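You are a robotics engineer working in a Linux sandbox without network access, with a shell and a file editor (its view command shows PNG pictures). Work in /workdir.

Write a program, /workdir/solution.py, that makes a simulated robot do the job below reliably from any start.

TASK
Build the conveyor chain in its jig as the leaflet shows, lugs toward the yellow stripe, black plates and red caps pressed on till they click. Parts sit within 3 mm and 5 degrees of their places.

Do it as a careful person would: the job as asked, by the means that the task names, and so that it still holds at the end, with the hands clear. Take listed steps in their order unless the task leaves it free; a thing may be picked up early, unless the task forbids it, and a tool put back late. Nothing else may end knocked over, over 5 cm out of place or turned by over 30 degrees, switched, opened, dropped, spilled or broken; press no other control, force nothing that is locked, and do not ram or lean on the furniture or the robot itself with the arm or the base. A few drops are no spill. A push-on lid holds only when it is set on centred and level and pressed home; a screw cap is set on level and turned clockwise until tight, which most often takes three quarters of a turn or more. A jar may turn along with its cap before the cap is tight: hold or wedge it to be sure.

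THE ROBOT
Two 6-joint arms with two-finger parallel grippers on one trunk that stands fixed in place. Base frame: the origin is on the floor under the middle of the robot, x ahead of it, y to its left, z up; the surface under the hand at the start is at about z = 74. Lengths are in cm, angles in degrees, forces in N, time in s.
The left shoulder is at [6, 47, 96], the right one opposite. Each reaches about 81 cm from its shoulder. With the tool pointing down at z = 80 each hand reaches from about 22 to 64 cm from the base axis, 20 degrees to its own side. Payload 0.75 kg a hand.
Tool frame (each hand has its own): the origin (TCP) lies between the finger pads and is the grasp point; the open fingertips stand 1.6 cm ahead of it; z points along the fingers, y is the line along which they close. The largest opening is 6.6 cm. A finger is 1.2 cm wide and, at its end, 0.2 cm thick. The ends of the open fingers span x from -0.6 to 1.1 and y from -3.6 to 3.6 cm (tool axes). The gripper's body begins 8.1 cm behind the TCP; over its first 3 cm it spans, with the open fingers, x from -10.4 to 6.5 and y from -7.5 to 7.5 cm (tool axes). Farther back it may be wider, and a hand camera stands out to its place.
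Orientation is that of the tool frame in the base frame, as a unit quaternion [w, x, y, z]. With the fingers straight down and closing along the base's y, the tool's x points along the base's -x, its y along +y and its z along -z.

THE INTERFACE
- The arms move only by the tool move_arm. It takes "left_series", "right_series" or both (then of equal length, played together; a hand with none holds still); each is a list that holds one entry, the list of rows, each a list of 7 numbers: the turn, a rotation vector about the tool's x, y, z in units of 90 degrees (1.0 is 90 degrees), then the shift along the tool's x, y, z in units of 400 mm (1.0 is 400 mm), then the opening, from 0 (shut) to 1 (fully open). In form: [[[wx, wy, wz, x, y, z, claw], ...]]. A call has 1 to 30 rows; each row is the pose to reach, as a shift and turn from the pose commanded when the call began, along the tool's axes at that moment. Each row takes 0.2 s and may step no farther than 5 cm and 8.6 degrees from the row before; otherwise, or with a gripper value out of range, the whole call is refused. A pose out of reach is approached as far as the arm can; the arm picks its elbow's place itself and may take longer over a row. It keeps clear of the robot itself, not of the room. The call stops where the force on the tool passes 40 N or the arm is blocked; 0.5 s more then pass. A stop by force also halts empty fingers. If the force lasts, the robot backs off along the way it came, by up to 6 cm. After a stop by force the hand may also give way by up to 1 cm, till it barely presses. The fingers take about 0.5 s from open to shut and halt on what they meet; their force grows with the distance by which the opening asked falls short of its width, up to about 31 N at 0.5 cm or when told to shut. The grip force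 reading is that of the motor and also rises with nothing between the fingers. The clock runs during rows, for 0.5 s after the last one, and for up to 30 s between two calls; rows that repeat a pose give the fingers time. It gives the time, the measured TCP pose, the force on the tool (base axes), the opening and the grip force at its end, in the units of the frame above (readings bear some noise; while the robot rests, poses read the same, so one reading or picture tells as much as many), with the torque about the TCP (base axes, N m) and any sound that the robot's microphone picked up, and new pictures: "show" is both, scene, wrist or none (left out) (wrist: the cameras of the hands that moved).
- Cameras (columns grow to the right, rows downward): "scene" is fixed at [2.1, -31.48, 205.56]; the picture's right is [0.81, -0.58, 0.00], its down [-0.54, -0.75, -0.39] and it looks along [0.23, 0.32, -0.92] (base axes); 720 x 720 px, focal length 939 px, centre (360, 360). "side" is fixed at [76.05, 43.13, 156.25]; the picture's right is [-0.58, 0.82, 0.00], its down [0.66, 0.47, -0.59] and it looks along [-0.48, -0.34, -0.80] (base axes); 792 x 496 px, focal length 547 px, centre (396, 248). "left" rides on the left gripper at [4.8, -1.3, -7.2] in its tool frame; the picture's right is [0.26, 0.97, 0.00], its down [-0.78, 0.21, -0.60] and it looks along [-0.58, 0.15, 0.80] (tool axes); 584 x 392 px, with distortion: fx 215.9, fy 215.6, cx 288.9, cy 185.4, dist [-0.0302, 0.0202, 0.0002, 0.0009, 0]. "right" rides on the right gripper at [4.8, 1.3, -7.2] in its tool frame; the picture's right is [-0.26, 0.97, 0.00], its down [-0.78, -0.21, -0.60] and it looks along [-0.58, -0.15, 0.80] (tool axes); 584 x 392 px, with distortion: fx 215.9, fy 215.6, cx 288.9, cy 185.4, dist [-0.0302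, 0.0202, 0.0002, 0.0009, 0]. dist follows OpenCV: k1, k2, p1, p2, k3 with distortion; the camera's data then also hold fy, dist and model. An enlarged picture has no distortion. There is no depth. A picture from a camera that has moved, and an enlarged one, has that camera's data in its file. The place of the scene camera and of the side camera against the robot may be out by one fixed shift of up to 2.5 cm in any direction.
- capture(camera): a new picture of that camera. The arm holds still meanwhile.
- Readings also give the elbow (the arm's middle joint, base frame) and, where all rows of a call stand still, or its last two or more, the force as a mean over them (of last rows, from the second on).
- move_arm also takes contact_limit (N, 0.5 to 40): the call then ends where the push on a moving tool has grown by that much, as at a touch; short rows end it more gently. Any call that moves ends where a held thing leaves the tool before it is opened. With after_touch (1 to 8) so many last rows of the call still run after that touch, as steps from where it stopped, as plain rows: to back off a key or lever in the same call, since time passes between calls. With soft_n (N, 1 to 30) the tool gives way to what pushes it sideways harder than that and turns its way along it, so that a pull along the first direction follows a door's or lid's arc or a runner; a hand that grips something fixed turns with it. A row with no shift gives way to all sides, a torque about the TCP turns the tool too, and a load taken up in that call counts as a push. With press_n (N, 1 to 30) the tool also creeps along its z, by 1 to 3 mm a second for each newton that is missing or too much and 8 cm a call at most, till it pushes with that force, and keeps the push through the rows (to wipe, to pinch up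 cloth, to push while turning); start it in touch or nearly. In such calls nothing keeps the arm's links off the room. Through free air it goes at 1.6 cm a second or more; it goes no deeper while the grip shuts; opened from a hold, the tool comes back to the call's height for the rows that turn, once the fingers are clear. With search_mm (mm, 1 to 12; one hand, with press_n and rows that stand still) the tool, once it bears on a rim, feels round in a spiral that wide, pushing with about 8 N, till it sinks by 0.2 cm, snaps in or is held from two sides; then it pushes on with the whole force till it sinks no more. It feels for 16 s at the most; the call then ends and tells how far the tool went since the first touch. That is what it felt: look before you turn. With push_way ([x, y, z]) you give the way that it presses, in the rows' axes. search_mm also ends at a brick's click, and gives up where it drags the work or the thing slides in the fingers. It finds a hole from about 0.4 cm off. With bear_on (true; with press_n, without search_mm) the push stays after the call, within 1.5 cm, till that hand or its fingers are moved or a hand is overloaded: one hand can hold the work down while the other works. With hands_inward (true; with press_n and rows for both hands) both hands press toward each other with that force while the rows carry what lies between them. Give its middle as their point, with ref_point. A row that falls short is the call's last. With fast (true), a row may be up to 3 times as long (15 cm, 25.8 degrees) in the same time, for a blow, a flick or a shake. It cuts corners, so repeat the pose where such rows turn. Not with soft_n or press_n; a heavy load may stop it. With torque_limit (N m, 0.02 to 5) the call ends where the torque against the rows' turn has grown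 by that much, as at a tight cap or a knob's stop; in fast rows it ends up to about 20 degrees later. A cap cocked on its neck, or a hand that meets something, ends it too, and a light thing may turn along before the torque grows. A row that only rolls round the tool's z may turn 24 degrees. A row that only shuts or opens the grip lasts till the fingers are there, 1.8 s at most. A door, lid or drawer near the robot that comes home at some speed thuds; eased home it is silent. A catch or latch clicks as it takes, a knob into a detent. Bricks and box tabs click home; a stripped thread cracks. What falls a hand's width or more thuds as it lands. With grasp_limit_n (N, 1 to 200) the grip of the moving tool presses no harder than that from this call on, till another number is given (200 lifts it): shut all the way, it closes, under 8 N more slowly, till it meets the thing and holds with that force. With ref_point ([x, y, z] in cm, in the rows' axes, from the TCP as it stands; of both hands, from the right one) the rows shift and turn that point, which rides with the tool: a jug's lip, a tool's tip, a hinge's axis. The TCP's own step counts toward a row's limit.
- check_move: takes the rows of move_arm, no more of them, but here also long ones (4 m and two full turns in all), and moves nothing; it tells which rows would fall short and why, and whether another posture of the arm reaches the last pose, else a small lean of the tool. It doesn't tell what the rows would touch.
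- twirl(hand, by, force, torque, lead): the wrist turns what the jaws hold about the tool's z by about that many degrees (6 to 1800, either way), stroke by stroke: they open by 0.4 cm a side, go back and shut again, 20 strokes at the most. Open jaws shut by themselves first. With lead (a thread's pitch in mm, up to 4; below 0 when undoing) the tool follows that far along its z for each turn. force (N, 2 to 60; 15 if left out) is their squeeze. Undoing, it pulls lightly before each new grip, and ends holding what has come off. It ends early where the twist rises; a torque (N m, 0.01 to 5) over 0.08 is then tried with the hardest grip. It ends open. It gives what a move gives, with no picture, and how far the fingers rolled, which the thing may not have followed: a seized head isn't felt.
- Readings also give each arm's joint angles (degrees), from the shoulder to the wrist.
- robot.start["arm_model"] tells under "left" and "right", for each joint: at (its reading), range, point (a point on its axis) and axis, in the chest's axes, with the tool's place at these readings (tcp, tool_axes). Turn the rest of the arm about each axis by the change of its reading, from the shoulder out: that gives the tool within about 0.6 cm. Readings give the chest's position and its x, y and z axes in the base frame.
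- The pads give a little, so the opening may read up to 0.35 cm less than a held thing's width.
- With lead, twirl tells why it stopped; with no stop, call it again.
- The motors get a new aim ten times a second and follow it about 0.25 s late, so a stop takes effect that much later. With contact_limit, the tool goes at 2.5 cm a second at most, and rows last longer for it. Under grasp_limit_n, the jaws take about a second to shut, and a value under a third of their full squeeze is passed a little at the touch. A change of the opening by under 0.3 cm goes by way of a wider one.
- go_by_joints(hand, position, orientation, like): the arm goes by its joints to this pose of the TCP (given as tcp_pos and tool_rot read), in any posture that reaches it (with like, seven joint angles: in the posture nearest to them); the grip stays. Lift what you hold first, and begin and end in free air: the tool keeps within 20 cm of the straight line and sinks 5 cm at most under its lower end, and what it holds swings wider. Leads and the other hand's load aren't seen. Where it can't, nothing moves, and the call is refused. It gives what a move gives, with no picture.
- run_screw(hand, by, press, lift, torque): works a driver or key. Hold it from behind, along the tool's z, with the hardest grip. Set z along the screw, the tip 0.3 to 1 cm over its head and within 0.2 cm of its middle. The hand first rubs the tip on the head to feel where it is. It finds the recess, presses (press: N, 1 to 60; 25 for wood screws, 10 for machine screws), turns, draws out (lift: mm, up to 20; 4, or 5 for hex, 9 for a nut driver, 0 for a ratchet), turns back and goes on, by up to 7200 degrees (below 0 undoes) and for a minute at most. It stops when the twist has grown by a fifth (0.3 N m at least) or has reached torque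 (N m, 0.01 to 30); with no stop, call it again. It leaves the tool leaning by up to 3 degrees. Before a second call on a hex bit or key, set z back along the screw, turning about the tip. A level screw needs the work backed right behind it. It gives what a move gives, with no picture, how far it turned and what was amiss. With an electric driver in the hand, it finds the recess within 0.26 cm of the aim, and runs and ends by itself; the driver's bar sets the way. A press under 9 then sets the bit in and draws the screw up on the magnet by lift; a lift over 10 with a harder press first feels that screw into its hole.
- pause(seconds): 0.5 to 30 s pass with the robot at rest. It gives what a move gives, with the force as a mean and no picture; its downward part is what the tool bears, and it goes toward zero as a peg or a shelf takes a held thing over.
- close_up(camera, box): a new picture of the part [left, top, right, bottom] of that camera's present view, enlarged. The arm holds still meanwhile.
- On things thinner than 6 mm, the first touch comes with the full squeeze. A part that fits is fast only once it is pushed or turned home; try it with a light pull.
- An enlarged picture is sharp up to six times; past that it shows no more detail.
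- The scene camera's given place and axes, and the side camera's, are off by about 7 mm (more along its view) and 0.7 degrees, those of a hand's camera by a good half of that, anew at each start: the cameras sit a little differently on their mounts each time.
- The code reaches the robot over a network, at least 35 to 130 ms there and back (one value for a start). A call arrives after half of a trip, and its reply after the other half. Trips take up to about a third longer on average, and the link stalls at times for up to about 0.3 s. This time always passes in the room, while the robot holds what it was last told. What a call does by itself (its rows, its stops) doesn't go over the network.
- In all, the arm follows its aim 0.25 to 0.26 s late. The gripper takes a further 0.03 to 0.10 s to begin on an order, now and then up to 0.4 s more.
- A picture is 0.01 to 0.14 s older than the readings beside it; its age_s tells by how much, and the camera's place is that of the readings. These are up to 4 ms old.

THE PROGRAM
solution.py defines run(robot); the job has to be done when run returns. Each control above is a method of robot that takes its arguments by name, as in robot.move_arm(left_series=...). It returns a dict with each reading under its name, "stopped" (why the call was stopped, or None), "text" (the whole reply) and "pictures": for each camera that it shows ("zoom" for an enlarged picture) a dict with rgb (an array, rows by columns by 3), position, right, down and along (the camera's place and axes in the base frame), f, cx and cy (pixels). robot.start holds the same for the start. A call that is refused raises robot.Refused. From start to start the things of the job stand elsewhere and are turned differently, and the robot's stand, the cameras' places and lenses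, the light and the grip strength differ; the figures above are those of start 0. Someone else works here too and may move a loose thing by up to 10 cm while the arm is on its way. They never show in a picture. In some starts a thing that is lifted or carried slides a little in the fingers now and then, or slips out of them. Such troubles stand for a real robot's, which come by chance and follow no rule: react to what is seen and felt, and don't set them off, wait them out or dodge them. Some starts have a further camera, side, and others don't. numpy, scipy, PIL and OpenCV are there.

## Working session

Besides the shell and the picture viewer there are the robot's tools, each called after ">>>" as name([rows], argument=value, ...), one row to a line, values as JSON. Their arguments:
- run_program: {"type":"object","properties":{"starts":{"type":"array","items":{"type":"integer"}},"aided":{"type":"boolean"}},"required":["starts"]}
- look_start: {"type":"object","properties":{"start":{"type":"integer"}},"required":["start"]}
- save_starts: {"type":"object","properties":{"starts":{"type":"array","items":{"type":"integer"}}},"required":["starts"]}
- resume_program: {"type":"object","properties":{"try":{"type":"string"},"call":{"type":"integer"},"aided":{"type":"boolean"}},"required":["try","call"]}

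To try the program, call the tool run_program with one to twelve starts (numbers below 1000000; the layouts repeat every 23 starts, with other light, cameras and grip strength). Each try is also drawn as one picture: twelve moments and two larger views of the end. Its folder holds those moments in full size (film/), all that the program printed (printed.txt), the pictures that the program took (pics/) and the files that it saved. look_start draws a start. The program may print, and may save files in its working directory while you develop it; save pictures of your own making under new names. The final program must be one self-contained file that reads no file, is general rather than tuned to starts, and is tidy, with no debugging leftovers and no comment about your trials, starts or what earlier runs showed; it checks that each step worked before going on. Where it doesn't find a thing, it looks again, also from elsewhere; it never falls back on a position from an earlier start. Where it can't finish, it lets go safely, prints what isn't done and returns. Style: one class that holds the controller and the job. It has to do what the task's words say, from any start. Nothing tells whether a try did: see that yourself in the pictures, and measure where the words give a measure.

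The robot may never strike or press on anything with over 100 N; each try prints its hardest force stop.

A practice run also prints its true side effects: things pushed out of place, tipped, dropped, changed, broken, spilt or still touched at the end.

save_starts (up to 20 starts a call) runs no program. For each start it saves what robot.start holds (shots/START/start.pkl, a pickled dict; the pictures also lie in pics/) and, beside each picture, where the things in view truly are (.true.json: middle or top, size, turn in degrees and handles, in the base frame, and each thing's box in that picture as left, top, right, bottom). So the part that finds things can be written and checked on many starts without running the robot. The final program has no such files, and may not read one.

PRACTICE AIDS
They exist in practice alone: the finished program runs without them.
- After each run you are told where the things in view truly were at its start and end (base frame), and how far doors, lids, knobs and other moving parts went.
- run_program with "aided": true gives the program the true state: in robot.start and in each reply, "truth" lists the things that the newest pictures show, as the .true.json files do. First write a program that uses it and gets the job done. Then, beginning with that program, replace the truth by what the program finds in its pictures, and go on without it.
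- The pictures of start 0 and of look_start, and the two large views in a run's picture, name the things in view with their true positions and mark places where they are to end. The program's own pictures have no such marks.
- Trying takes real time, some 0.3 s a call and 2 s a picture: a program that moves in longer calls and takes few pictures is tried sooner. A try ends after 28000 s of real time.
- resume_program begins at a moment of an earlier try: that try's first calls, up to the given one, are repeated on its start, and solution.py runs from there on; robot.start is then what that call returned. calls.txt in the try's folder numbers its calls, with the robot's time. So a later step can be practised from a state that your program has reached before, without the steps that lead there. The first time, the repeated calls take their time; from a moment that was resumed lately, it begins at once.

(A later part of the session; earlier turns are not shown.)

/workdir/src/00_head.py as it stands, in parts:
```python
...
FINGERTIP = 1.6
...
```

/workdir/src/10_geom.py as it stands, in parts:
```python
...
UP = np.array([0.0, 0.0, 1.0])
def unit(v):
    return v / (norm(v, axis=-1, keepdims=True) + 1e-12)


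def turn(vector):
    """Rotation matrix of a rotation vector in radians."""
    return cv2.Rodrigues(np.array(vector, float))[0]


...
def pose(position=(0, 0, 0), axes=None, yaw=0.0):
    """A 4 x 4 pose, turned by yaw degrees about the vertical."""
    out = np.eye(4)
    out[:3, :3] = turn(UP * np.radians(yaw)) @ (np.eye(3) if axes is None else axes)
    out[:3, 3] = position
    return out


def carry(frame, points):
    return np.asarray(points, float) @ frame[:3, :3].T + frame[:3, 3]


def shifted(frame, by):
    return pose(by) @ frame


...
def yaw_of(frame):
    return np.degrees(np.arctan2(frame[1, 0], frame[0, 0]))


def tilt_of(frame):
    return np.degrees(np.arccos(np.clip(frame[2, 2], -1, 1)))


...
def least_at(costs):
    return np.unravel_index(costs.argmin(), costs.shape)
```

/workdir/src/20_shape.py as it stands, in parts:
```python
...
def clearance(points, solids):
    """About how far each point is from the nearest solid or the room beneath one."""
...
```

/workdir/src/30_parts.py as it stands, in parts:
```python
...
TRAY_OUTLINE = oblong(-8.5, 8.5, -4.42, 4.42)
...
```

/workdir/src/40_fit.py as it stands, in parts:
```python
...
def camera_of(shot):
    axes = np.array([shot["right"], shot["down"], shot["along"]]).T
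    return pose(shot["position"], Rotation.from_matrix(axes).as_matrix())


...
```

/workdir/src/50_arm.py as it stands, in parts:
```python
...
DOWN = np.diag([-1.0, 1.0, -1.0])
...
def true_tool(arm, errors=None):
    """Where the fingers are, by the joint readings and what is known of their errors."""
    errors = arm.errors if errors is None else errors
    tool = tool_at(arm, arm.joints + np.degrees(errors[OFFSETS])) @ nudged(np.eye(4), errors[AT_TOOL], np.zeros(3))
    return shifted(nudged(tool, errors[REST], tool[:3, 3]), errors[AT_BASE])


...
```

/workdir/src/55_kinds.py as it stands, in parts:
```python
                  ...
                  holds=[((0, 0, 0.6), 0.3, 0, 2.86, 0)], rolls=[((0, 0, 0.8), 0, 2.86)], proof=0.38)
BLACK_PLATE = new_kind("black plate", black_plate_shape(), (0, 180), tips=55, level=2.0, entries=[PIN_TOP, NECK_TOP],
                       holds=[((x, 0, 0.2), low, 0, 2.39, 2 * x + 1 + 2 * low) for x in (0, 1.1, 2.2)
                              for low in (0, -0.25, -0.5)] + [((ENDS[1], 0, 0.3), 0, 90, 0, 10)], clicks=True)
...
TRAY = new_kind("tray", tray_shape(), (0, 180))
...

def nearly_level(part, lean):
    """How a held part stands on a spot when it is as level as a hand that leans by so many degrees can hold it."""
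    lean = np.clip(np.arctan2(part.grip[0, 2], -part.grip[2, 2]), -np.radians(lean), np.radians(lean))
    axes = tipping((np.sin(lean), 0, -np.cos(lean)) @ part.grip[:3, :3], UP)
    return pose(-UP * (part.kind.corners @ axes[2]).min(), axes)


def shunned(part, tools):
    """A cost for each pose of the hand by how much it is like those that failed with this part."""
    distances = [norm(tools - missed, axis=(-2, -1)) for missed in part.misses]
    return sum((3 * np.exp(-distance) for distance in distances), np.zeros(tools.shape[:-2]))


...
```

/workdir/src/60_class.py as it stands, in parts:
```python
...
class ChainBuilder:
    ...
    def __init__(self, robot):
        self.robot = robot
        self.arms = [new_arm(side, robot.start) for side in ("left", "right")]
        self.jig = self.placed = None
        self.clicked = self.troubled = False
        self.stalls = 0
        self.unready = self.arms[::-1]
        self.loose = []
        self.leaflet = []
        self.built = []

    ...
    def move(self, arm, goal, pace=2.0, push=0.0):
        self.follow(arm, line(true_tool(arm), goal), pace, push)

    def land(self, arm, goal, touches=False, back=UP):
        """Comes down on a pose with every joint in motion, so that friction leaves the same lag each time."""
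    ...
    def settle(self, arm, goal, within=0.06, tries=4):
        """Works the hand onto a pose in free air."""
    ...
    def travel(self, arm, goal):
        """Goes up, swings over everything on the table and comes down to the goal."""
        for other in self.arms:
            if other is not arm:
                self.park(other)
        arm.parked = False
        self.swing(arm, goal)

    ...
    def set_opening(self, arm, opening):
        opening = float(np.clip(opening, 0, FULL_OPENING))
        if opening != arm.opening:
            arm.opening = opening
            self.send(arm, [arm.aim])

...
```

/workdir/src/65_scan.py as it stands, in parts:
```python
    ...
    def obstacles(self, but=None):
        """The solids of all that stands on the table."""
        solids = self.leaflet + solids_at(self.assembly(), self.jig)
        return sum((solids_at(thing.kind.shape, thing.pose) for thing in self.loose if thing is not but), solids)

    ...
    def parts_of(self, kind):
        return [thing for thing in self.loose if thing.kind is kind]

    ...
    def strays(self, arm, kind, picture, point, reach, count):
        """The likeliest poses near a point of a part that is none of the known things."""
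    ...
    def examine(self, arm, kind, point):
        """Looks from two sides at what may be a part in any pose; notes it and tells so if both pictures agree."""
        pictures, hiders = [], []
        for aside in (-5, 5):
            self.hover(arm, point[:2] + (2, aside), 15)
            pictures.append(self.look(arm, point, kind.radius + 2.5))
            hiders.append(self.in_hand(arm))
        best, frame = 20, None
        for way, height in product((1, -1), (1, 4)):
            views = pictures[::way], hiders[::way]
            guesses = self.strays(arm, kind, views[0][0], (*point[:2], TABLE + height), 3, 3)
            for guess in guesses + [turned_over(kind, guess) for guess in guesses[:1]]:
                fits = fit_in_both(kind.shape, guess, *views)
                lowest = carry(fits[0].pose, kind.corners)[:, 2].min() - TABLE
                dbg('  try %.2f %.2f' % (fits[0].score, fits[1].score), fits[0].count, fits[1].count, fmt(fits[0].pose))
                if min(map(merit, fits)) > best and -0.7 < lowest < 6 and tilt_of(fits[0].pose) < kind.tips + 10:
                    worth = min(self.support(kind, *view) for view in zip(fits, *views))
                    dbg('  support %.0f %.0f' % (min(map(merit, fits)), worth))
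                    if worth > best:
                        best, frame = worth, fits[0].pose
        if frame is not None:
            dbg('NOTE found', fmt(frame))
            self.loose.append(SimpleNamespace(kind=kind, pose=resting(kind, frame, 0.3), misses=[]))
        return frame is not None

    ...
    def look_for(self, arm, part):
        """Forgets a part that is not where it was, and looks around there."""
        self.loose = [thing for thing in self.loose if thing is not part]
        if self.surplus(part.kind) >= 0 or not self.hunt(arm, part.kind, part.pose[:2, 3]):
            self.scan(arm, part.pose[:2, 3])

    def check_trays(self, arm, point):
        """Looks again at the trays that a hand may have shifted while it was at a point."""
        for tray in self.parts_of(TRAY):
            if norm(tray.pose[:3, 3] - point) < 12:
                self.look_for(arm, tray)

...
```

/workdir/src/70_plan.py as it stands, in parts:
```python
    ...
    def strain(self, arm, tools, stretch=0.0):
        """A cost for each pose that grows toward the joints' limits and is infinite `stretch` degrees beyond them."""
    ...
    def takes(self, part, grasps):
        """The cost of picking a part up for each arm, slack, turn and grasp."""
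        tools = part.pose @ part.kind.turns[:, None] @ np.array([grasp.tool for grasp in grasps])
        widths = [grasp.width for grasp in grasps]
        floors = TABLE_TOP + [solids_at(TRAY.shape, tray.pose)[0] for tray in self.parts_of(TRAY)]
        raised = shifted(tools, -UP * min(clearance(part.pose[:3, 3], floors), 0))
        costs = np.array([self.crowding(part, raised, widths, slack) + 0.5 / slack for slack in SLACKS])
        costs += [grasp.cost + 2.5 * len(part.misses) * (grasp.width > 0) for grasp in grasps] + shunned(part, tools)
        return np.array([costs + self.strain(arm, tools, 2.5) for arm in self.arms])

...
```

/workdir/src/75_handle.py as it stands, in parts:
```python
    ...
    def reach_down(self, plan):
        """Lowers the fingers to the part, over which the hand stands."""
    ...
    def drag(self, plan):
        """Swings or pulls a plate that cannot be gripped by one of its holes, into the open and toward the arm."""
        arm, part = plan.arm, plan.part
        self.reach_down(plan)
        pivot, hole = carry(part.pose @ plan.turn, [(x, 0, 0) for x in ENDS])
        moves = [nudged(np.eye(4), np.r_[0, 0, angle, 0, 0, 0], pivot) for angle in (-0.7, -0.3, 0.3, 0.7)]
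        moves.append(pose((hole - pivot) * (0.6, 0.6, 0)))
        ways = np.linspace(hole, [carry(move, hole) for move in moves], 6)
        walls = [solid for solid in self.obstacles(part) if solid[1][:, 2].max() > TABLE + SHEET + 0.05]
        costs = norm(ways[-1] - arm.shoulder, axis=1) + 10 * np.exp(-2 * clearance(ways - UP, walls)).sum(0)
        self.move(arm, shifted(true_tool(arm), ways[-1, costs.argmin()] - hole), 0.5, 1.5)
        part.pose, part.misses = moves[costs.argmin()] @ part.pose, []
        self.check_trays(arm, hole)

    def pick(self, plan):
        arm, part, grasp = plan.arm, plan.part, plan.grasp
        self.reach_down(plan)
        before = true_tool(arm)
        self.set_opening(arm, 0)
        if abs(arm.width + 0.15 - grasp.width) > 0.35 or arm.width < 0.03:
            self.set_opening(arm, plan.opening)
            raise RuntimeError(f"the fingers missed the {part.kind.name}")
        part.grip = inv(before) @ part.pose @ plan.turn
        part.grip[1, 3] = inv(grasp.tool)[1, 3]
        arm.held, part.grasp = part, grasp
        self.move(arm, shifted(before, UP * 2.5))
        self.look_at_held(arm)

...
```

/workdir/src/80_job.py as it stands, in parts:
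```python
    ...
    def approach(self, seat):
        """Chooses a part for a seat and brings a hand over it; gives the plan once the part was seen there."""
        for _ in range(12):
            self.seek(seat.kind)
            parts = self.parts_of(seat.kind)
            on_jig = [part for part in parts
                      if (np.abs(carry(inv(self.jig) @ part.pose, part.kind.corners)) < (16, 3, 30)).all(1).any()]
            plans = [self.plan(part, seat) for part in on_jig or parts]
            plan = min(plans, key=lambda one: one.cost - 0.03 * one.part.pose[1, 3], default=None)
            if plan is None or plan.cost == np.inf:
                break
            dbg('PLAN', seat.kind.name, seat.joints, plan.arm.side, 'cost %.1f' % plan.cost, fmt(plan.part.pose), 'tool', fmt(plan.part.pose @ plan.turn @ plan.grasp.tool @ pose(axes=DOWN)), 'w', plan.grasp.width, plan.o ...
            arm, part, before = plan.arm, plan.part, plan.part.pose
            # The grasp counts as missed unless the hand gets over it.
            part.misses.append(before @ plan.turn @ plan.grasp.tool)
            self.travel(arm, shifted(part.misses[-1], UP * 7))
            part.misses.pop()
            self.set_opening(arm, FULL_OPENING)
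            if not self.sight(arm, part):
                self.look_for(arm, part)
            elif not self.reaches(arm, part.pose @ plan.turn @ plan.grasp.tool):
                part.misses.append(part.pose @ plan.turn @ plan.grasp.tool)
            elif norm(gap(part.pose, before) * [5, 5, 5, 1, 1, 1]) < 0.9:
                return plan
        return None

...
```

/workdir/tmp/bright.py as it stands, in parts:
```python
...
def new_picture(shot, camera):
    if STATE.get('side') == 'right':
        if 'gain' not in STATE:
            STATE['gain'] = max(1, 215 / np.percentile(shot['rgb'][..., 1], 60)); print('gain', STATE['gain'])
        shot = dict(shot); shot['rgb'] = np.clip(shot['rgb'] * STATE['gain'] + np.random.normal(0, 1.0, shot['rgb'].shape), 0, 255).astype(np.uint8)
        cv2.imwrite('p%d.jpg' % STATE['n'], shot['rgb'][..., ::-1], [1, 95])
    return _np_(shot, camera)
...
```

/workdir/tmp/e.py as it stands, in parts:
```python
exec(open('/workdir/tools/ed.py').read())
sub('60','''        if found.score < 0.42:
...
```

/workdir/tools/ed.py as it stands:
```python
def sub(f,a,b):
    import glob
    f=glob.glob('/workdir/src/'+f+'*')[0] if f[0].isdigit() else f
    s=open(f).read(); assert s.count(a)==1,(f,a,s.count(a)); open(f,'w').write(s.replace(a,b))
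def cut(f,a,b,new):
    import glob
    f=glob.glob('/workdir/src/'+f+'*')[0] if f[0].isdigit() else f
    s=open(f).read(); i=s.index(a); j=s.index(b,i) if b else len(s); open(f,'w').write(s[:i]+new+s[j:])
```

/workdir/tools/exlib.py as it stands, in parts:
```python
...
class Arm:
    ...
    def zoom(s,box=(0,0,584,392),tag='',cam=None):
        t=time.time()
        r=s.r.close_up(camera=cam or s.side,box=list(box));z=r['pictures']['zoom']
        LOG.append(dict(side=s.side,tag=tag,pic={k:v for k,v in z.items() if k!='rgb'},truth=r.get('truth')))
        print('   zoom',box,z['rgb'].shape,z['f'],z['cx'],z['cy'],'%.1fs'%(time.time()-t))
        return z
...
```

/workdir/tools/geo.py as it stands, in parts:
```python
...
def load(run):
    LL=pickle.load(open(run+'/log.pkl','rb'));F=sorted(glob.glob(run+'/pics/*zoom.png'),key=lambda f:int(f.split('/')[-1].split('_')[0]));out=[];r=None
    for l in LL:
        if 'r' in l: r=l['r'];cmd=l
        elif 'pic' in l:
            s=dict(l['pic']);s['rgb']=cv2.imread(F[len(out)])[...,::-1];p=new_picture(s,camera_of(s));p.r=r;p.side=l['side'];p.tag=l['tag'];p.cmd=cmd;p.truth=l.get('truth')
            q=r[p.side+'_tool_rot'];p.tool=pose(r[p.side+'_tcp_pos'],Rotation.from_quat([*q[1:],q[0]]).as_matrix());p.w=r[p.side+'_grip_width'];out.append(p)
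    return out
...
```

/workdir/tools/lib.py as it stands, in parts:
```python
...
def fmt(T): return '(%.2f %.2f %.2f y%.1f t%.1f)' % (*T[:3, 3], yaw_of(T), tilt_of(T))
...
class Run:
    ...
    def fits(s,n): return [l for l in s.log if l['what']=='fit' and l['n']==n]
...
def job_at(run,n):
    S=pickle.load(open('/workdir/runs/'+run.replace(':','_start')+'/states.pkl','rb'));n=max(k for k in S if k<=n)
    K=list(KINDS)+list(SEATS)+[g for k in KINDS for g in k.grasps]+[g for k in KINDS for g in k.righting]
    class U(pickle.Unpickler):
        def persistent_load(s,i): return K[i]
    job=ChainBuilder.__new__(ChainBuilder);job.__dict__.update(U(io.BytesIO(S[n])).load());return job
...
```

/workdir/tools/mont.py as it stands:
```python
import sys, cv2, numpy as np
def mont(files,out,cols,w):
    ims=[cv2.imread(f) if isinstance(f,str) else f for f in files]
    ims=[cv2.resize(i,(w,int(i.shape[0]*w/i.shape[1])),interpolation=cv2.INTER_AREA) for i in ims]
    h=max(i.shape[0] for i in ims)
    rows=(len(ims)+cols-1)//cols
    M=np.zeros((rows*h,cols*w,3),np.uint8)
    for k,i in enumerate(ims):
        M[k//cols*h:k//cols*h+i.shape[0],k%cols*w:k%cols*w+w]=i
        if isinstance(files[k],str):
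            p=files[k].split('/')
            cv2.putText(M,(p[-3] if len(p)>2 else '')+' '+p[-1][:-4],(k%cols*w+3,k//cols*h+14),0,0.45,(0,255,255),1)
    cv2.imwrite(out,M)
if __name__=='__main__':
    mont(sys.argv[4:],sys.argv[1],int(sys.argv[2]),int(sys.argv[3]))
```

View /workdir/tmp/a.jpg

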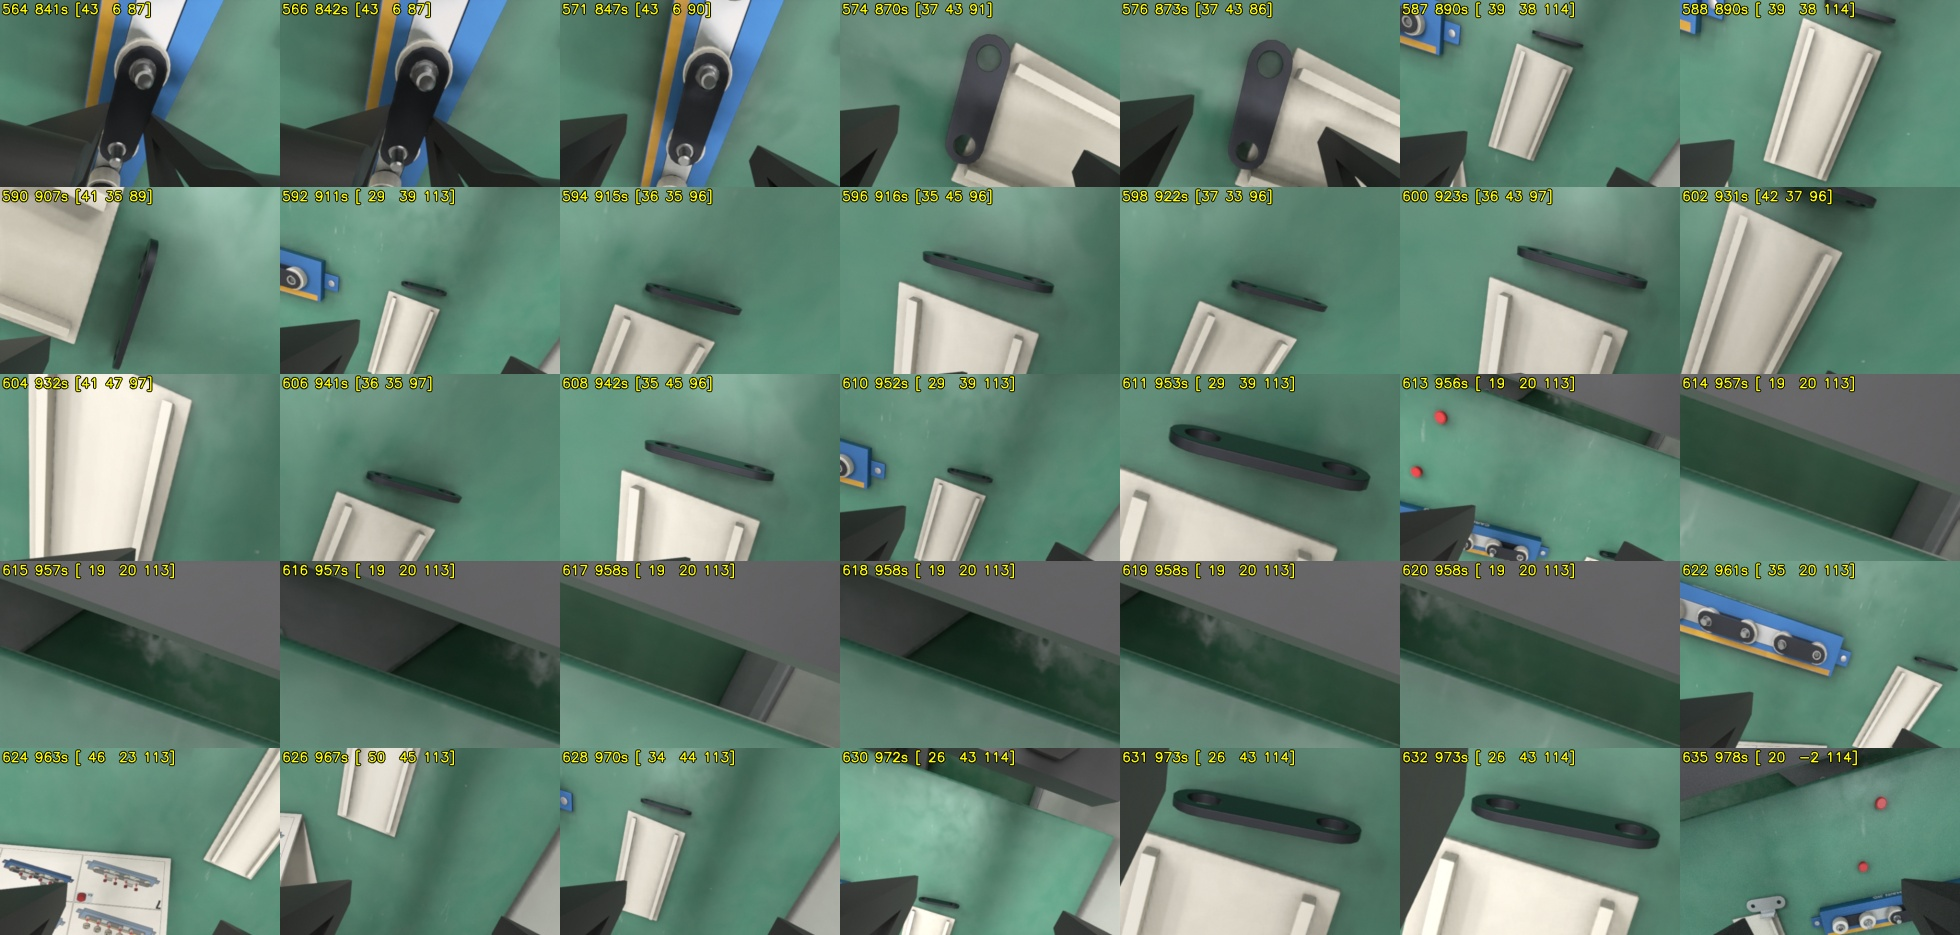

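View /workdir/tmp/b.jpg

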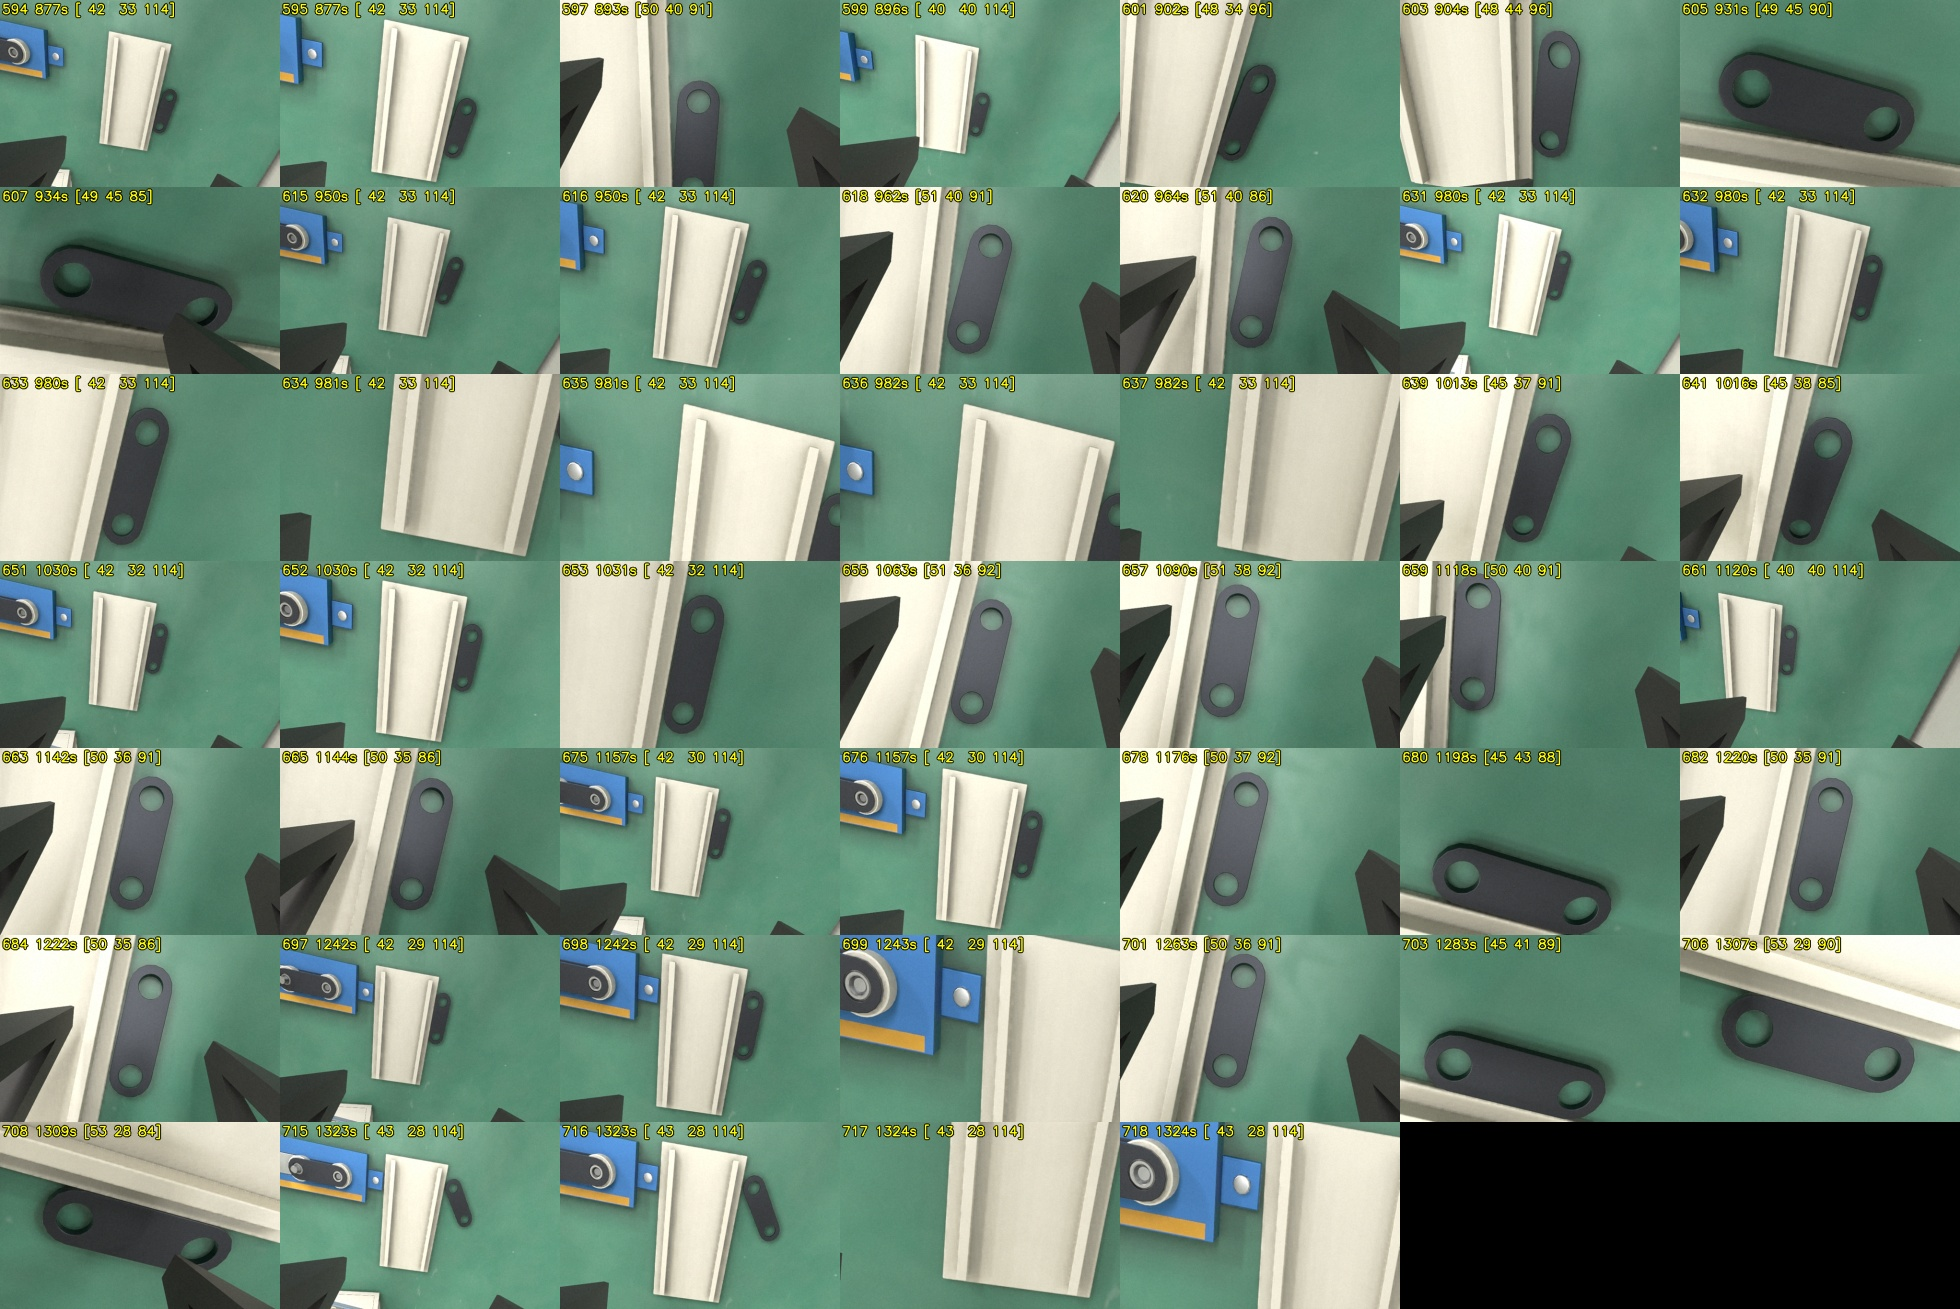

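```bash
cd /workdir; python3 - <<'E'
exec(open('/workdir/tools/ed.py').read())
sub('55','(0, 180), tips=55, level=2.0','(0, 180), tips=95, level=2.0')
sub('55','''def nearly_level(''','''def stands_on_edge(kind, frame):
    return kind is BLACK_PLATE and tilt_of(frame) > 65


def nearly_level(''')
sub('65','''                if min(map(merit, fits)) > best and -0.7 < lowest < 6 and tilt_of(fits[0].pose) < kind.tips + 10:
''','''                rests = -0.7 < lowest < (1 if stands_on_edge(kind, fits[0].pose) else 6)
                if min(map(merit, fits)) > best and rests and tilt_of(fits[0].pose) < kind.tips + 10:
''')
sub('60','self.stalls = 0','self.stalls = self.fumbles = 0')
sub('70','''        costs += [grasp.cost + 2.5 * len(part.misses) * (grasp.width > 0) for grasp in grasps] + shunned(part, tools)
''','''        failures = len(part.misses) + self.fumbles
        costs += [grasp.cost + 2.5 * failures * (grasp.width > 0) for grasp in grasps] + shunned(part, tools)
''')
sub('75','''        self.move(arm, shifted(true_tool(arm), ways[-1, costs.argmin()] - hole), 0.5, 1.5)
        part.pose, part.misses = moves[costs.argmin()] @ part.pose, []
        self.check_trays(arm, hole)
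''','''        costs += 15 * np.exp(-np.maximum(clearance(ways[-1], self.obstacles(part)), 0.5))
        self.move(arm, shifted(true_tool(arm), ways[-1, costs.argmin()] - hole), 0.5, 1.5)
        part.pose, part.misses, self.fumbles = moves[costs.argmin()] @ part.pose, [], 0
        self.check_trays(arm, hole)

    def lay_over(self, part):
        """Tips a plate that stands on its edge onto its face, toward the side with more room."""
        middle = carry(part.pose, part.kind.middle)
        ways = np.outer((-3, 3), unit(part.pose[:3, 2] * (1, 1, 0)))
        way = ways[clearance(middle + ways - UP, self.obstacles(part)).argmax()]
        tools = np.array([pose(middle + UP * (FINGERTIP + 0.5), DOWN, yaw_of(part.pose) + yaw) for yaw in (0, 180)])
        side, turned = least_at(np.array([self.strain(arm, tools, 90) for arm in self.arms]))
        arm, tool = self.arms[side], tools[turned]
        self.travel(arm, shifted(tool, UP * 4))
        self.set_opening(arm, 3)
        self.settle(arm, shifted(tool, UP * 1.5), 0.25, 2)
        self.land(arm, tool, touches=True)
        self.move(arm, shifted(tool, way), 0.5)
        self.look_for(arm, part)
''')
sub('75','''        self.reach_down(plan)
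        before = true_tool(arm)
''','''        self.fumbles += 1
        self.reach_down(plan)
        before = true_tool(arm)
''')
sub('75','arm.held, part.grasp = part, grasp','arm.held, part.grasp, self.fumbles = part, grasp, 0')
sub('80','''            parts = self.parts_of(seat.kind)
''','''            parts = self.parts_of(seat.kind)
            standing = [part for part in parts if stands_on_edge(part.kind, part.pose)]
            if standing:
                self.lay_over(standing[0])
                continue
''')
E
cat > tmp/t44.py <<'E'
exec(open('/workdir/tools/lib.py').read())
job=job_at('042:317',555);arm=job.arms[0];part=job.parts_of(BLACK_PLATE)[0]
tray=min(job.parts_of(TRAY),key=lambda t:norm(t.pose[:3,3]-part.pose[:3,3]));print(fmt(part.pose),fmt(tray.pose))
for m in 'travel settle land move'.split(): setattr(job,m,lambda a,T,*x,m=m,**k:print(' ',m,a.side,fmt(T@pose(axes=DOWN))))
for m in 'set_opening look_for check_trays reach_down hover'.split(): setattr(job,m,lambda *a:None)
job.fumbles=0
part.pose=tray.pose@pose((-10*np.sign(tray.pose[0,0]),0,1.2),turn((np.pi/2,0,0)),90);print('edge',fmt(part.pose),part.pose[:3,2]);job.lay_over(part)
for t in (0,1):
    part.pose=tray.pose@pose((0,TRAY_OUTLINE[:,1].max()+1.25,0));b=part.pose
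    job.drag(SimpleNamespace(arm=arm,part=part,turn=BLACK_PLATE.turns[t]));print('drag',fmt(inv(tray.pose)@b),'->',fmt(inv(tray.pose)@part.pose))
d='/workdir/runs/043_start340';cu=[int(l.split()[0]) for l in open(d+'/calls.txt') if 'close_up' in l]
F=dict(zip(cu,sorted(glob.glob(d+'/pics/*zoom.png'),key=lambda f:int(f.split('/')[-1].split('_')[0]))))
def P(n):
    j=json.load(open(F[n][:-3]+'json'));j['rgb']=cv2.imread(F[n])[...,::-1];return new_picture(j,camera_of(j))
job.loose=[t for t in job.loose if t is not part];job.in_hand=lambda a:[]
g=job.strays(arm,BLACK_PLATE,P(592),(36,40,76),4,1);print([fmt(x) for x in g])
it=iter((594,596));job.look=lambda *a:P(next(it))
def dbg(*a): print(*a)
print(job.examine(arm,BLACK_PLATE,carry(g[0],BLACK_PLATE.middle)))
E
timeout 60 python3 tmp/t44.py; ./mkfinal
```

```text
(38.96 39.63 74.52 y-86.0 t4.7) (47.80 38.08 74.55 y-6.9 t0.0)
edge (37.88 39.27 75.75 y83.1 t90.0) [ 0.99 -0.12  0.  ]
  travel left (38.07 39.25 81.85 y-96.9 t0.0)
  settle left (38.07 39.25 79.35 y-96.9 t0.0)
  land left (38.07 39.25 77.85 y-96.9 t0.0)
  move left (35.10 39.61 77.85 y-96.9 t0.0)
  move left (40.60 12.07 83.20 y88.3 t0.9)
drag (-0.00 5.67 0.00 y0.0 t0.0) -> (-0.60 7.31 0.00 y40.1 t0.0)
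  move left (42.98 11.78 83.20 y88.3 t0.9)
drag (-0.00 5.67 0.00 y0.0 t0.0) -> (0.60 7.31 0.00 y-40.1 t0.0)
['(37.58 42.44 76.28 y-90.1 t67.1)']
  try 0.55 0.22 124.0 123.0 (38.14 42.51 72.82 y-82.5 t72.1)
  try 0.47 0.09 123.0 123.0 (38.05 44.77 74.29 y-88.9 t91.0)
  try 0.31 0.26 124.0 124.0 (38.49 40.65 71.86 y-74.6 t74.9)
  try 0.71 0.26 100.0 100.0 (38.53 42.51 72.91 y98.2 t107.7)
  try 0.54 0.25 124.0 123.0 (38.02 41.85 74.23 y-76.4 t74.9)
  try 0.46 0.20 124.0 122.0 (37.72 43.09 77.86 y-89.2 t93.7)
  try 0.59 0.00 124.0 100.0 (40.09 41.26 74.36 y-81.1 t78.2)
  try 0.67 0.31 100.0 100.0 (38.41 41.84 74.34 y103.7 t105.1)
  try 0.64 0.17 124.0 123.0 (38.43 41.96 74.79 y-85.5 t74.4)
  try 0.49 0.11 123.0 123.0 (38.39 41.53 75.46 y-80.8 t75.1)
  try 0.28 0.28 100.0 124.0 (38.72 45.18 70.86 y-130.6 t97.4)
  try 0.79 0.15 100.0 100.0 (38.81 42.02 74.90 y94.5 t105.5)
  try 0.46 0.00 123.0 100.0 (37.48 41.81 82.11 y-78.7 t81.0)
  try 0.58 0.02 124.0 124.0 (37.61 44.12 81.65 y-101.8 t96.5)
  try 0.71 0.09 123.0 124.0 (38.18 40.88 79.91 y-65.5 t96.3)
  try 0.75 0.14 100.0 100.0 (38.82 41.89 74.95 y96.8 t105.7)
False
lines 1783 long [] dbg 0
unused ['run', '__init__']
undefined {'trouble'}
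unused local led {'self'}
unused local in_hand {'self'}
unused local strain {'self'}
unused local watch_held {'self'}
```

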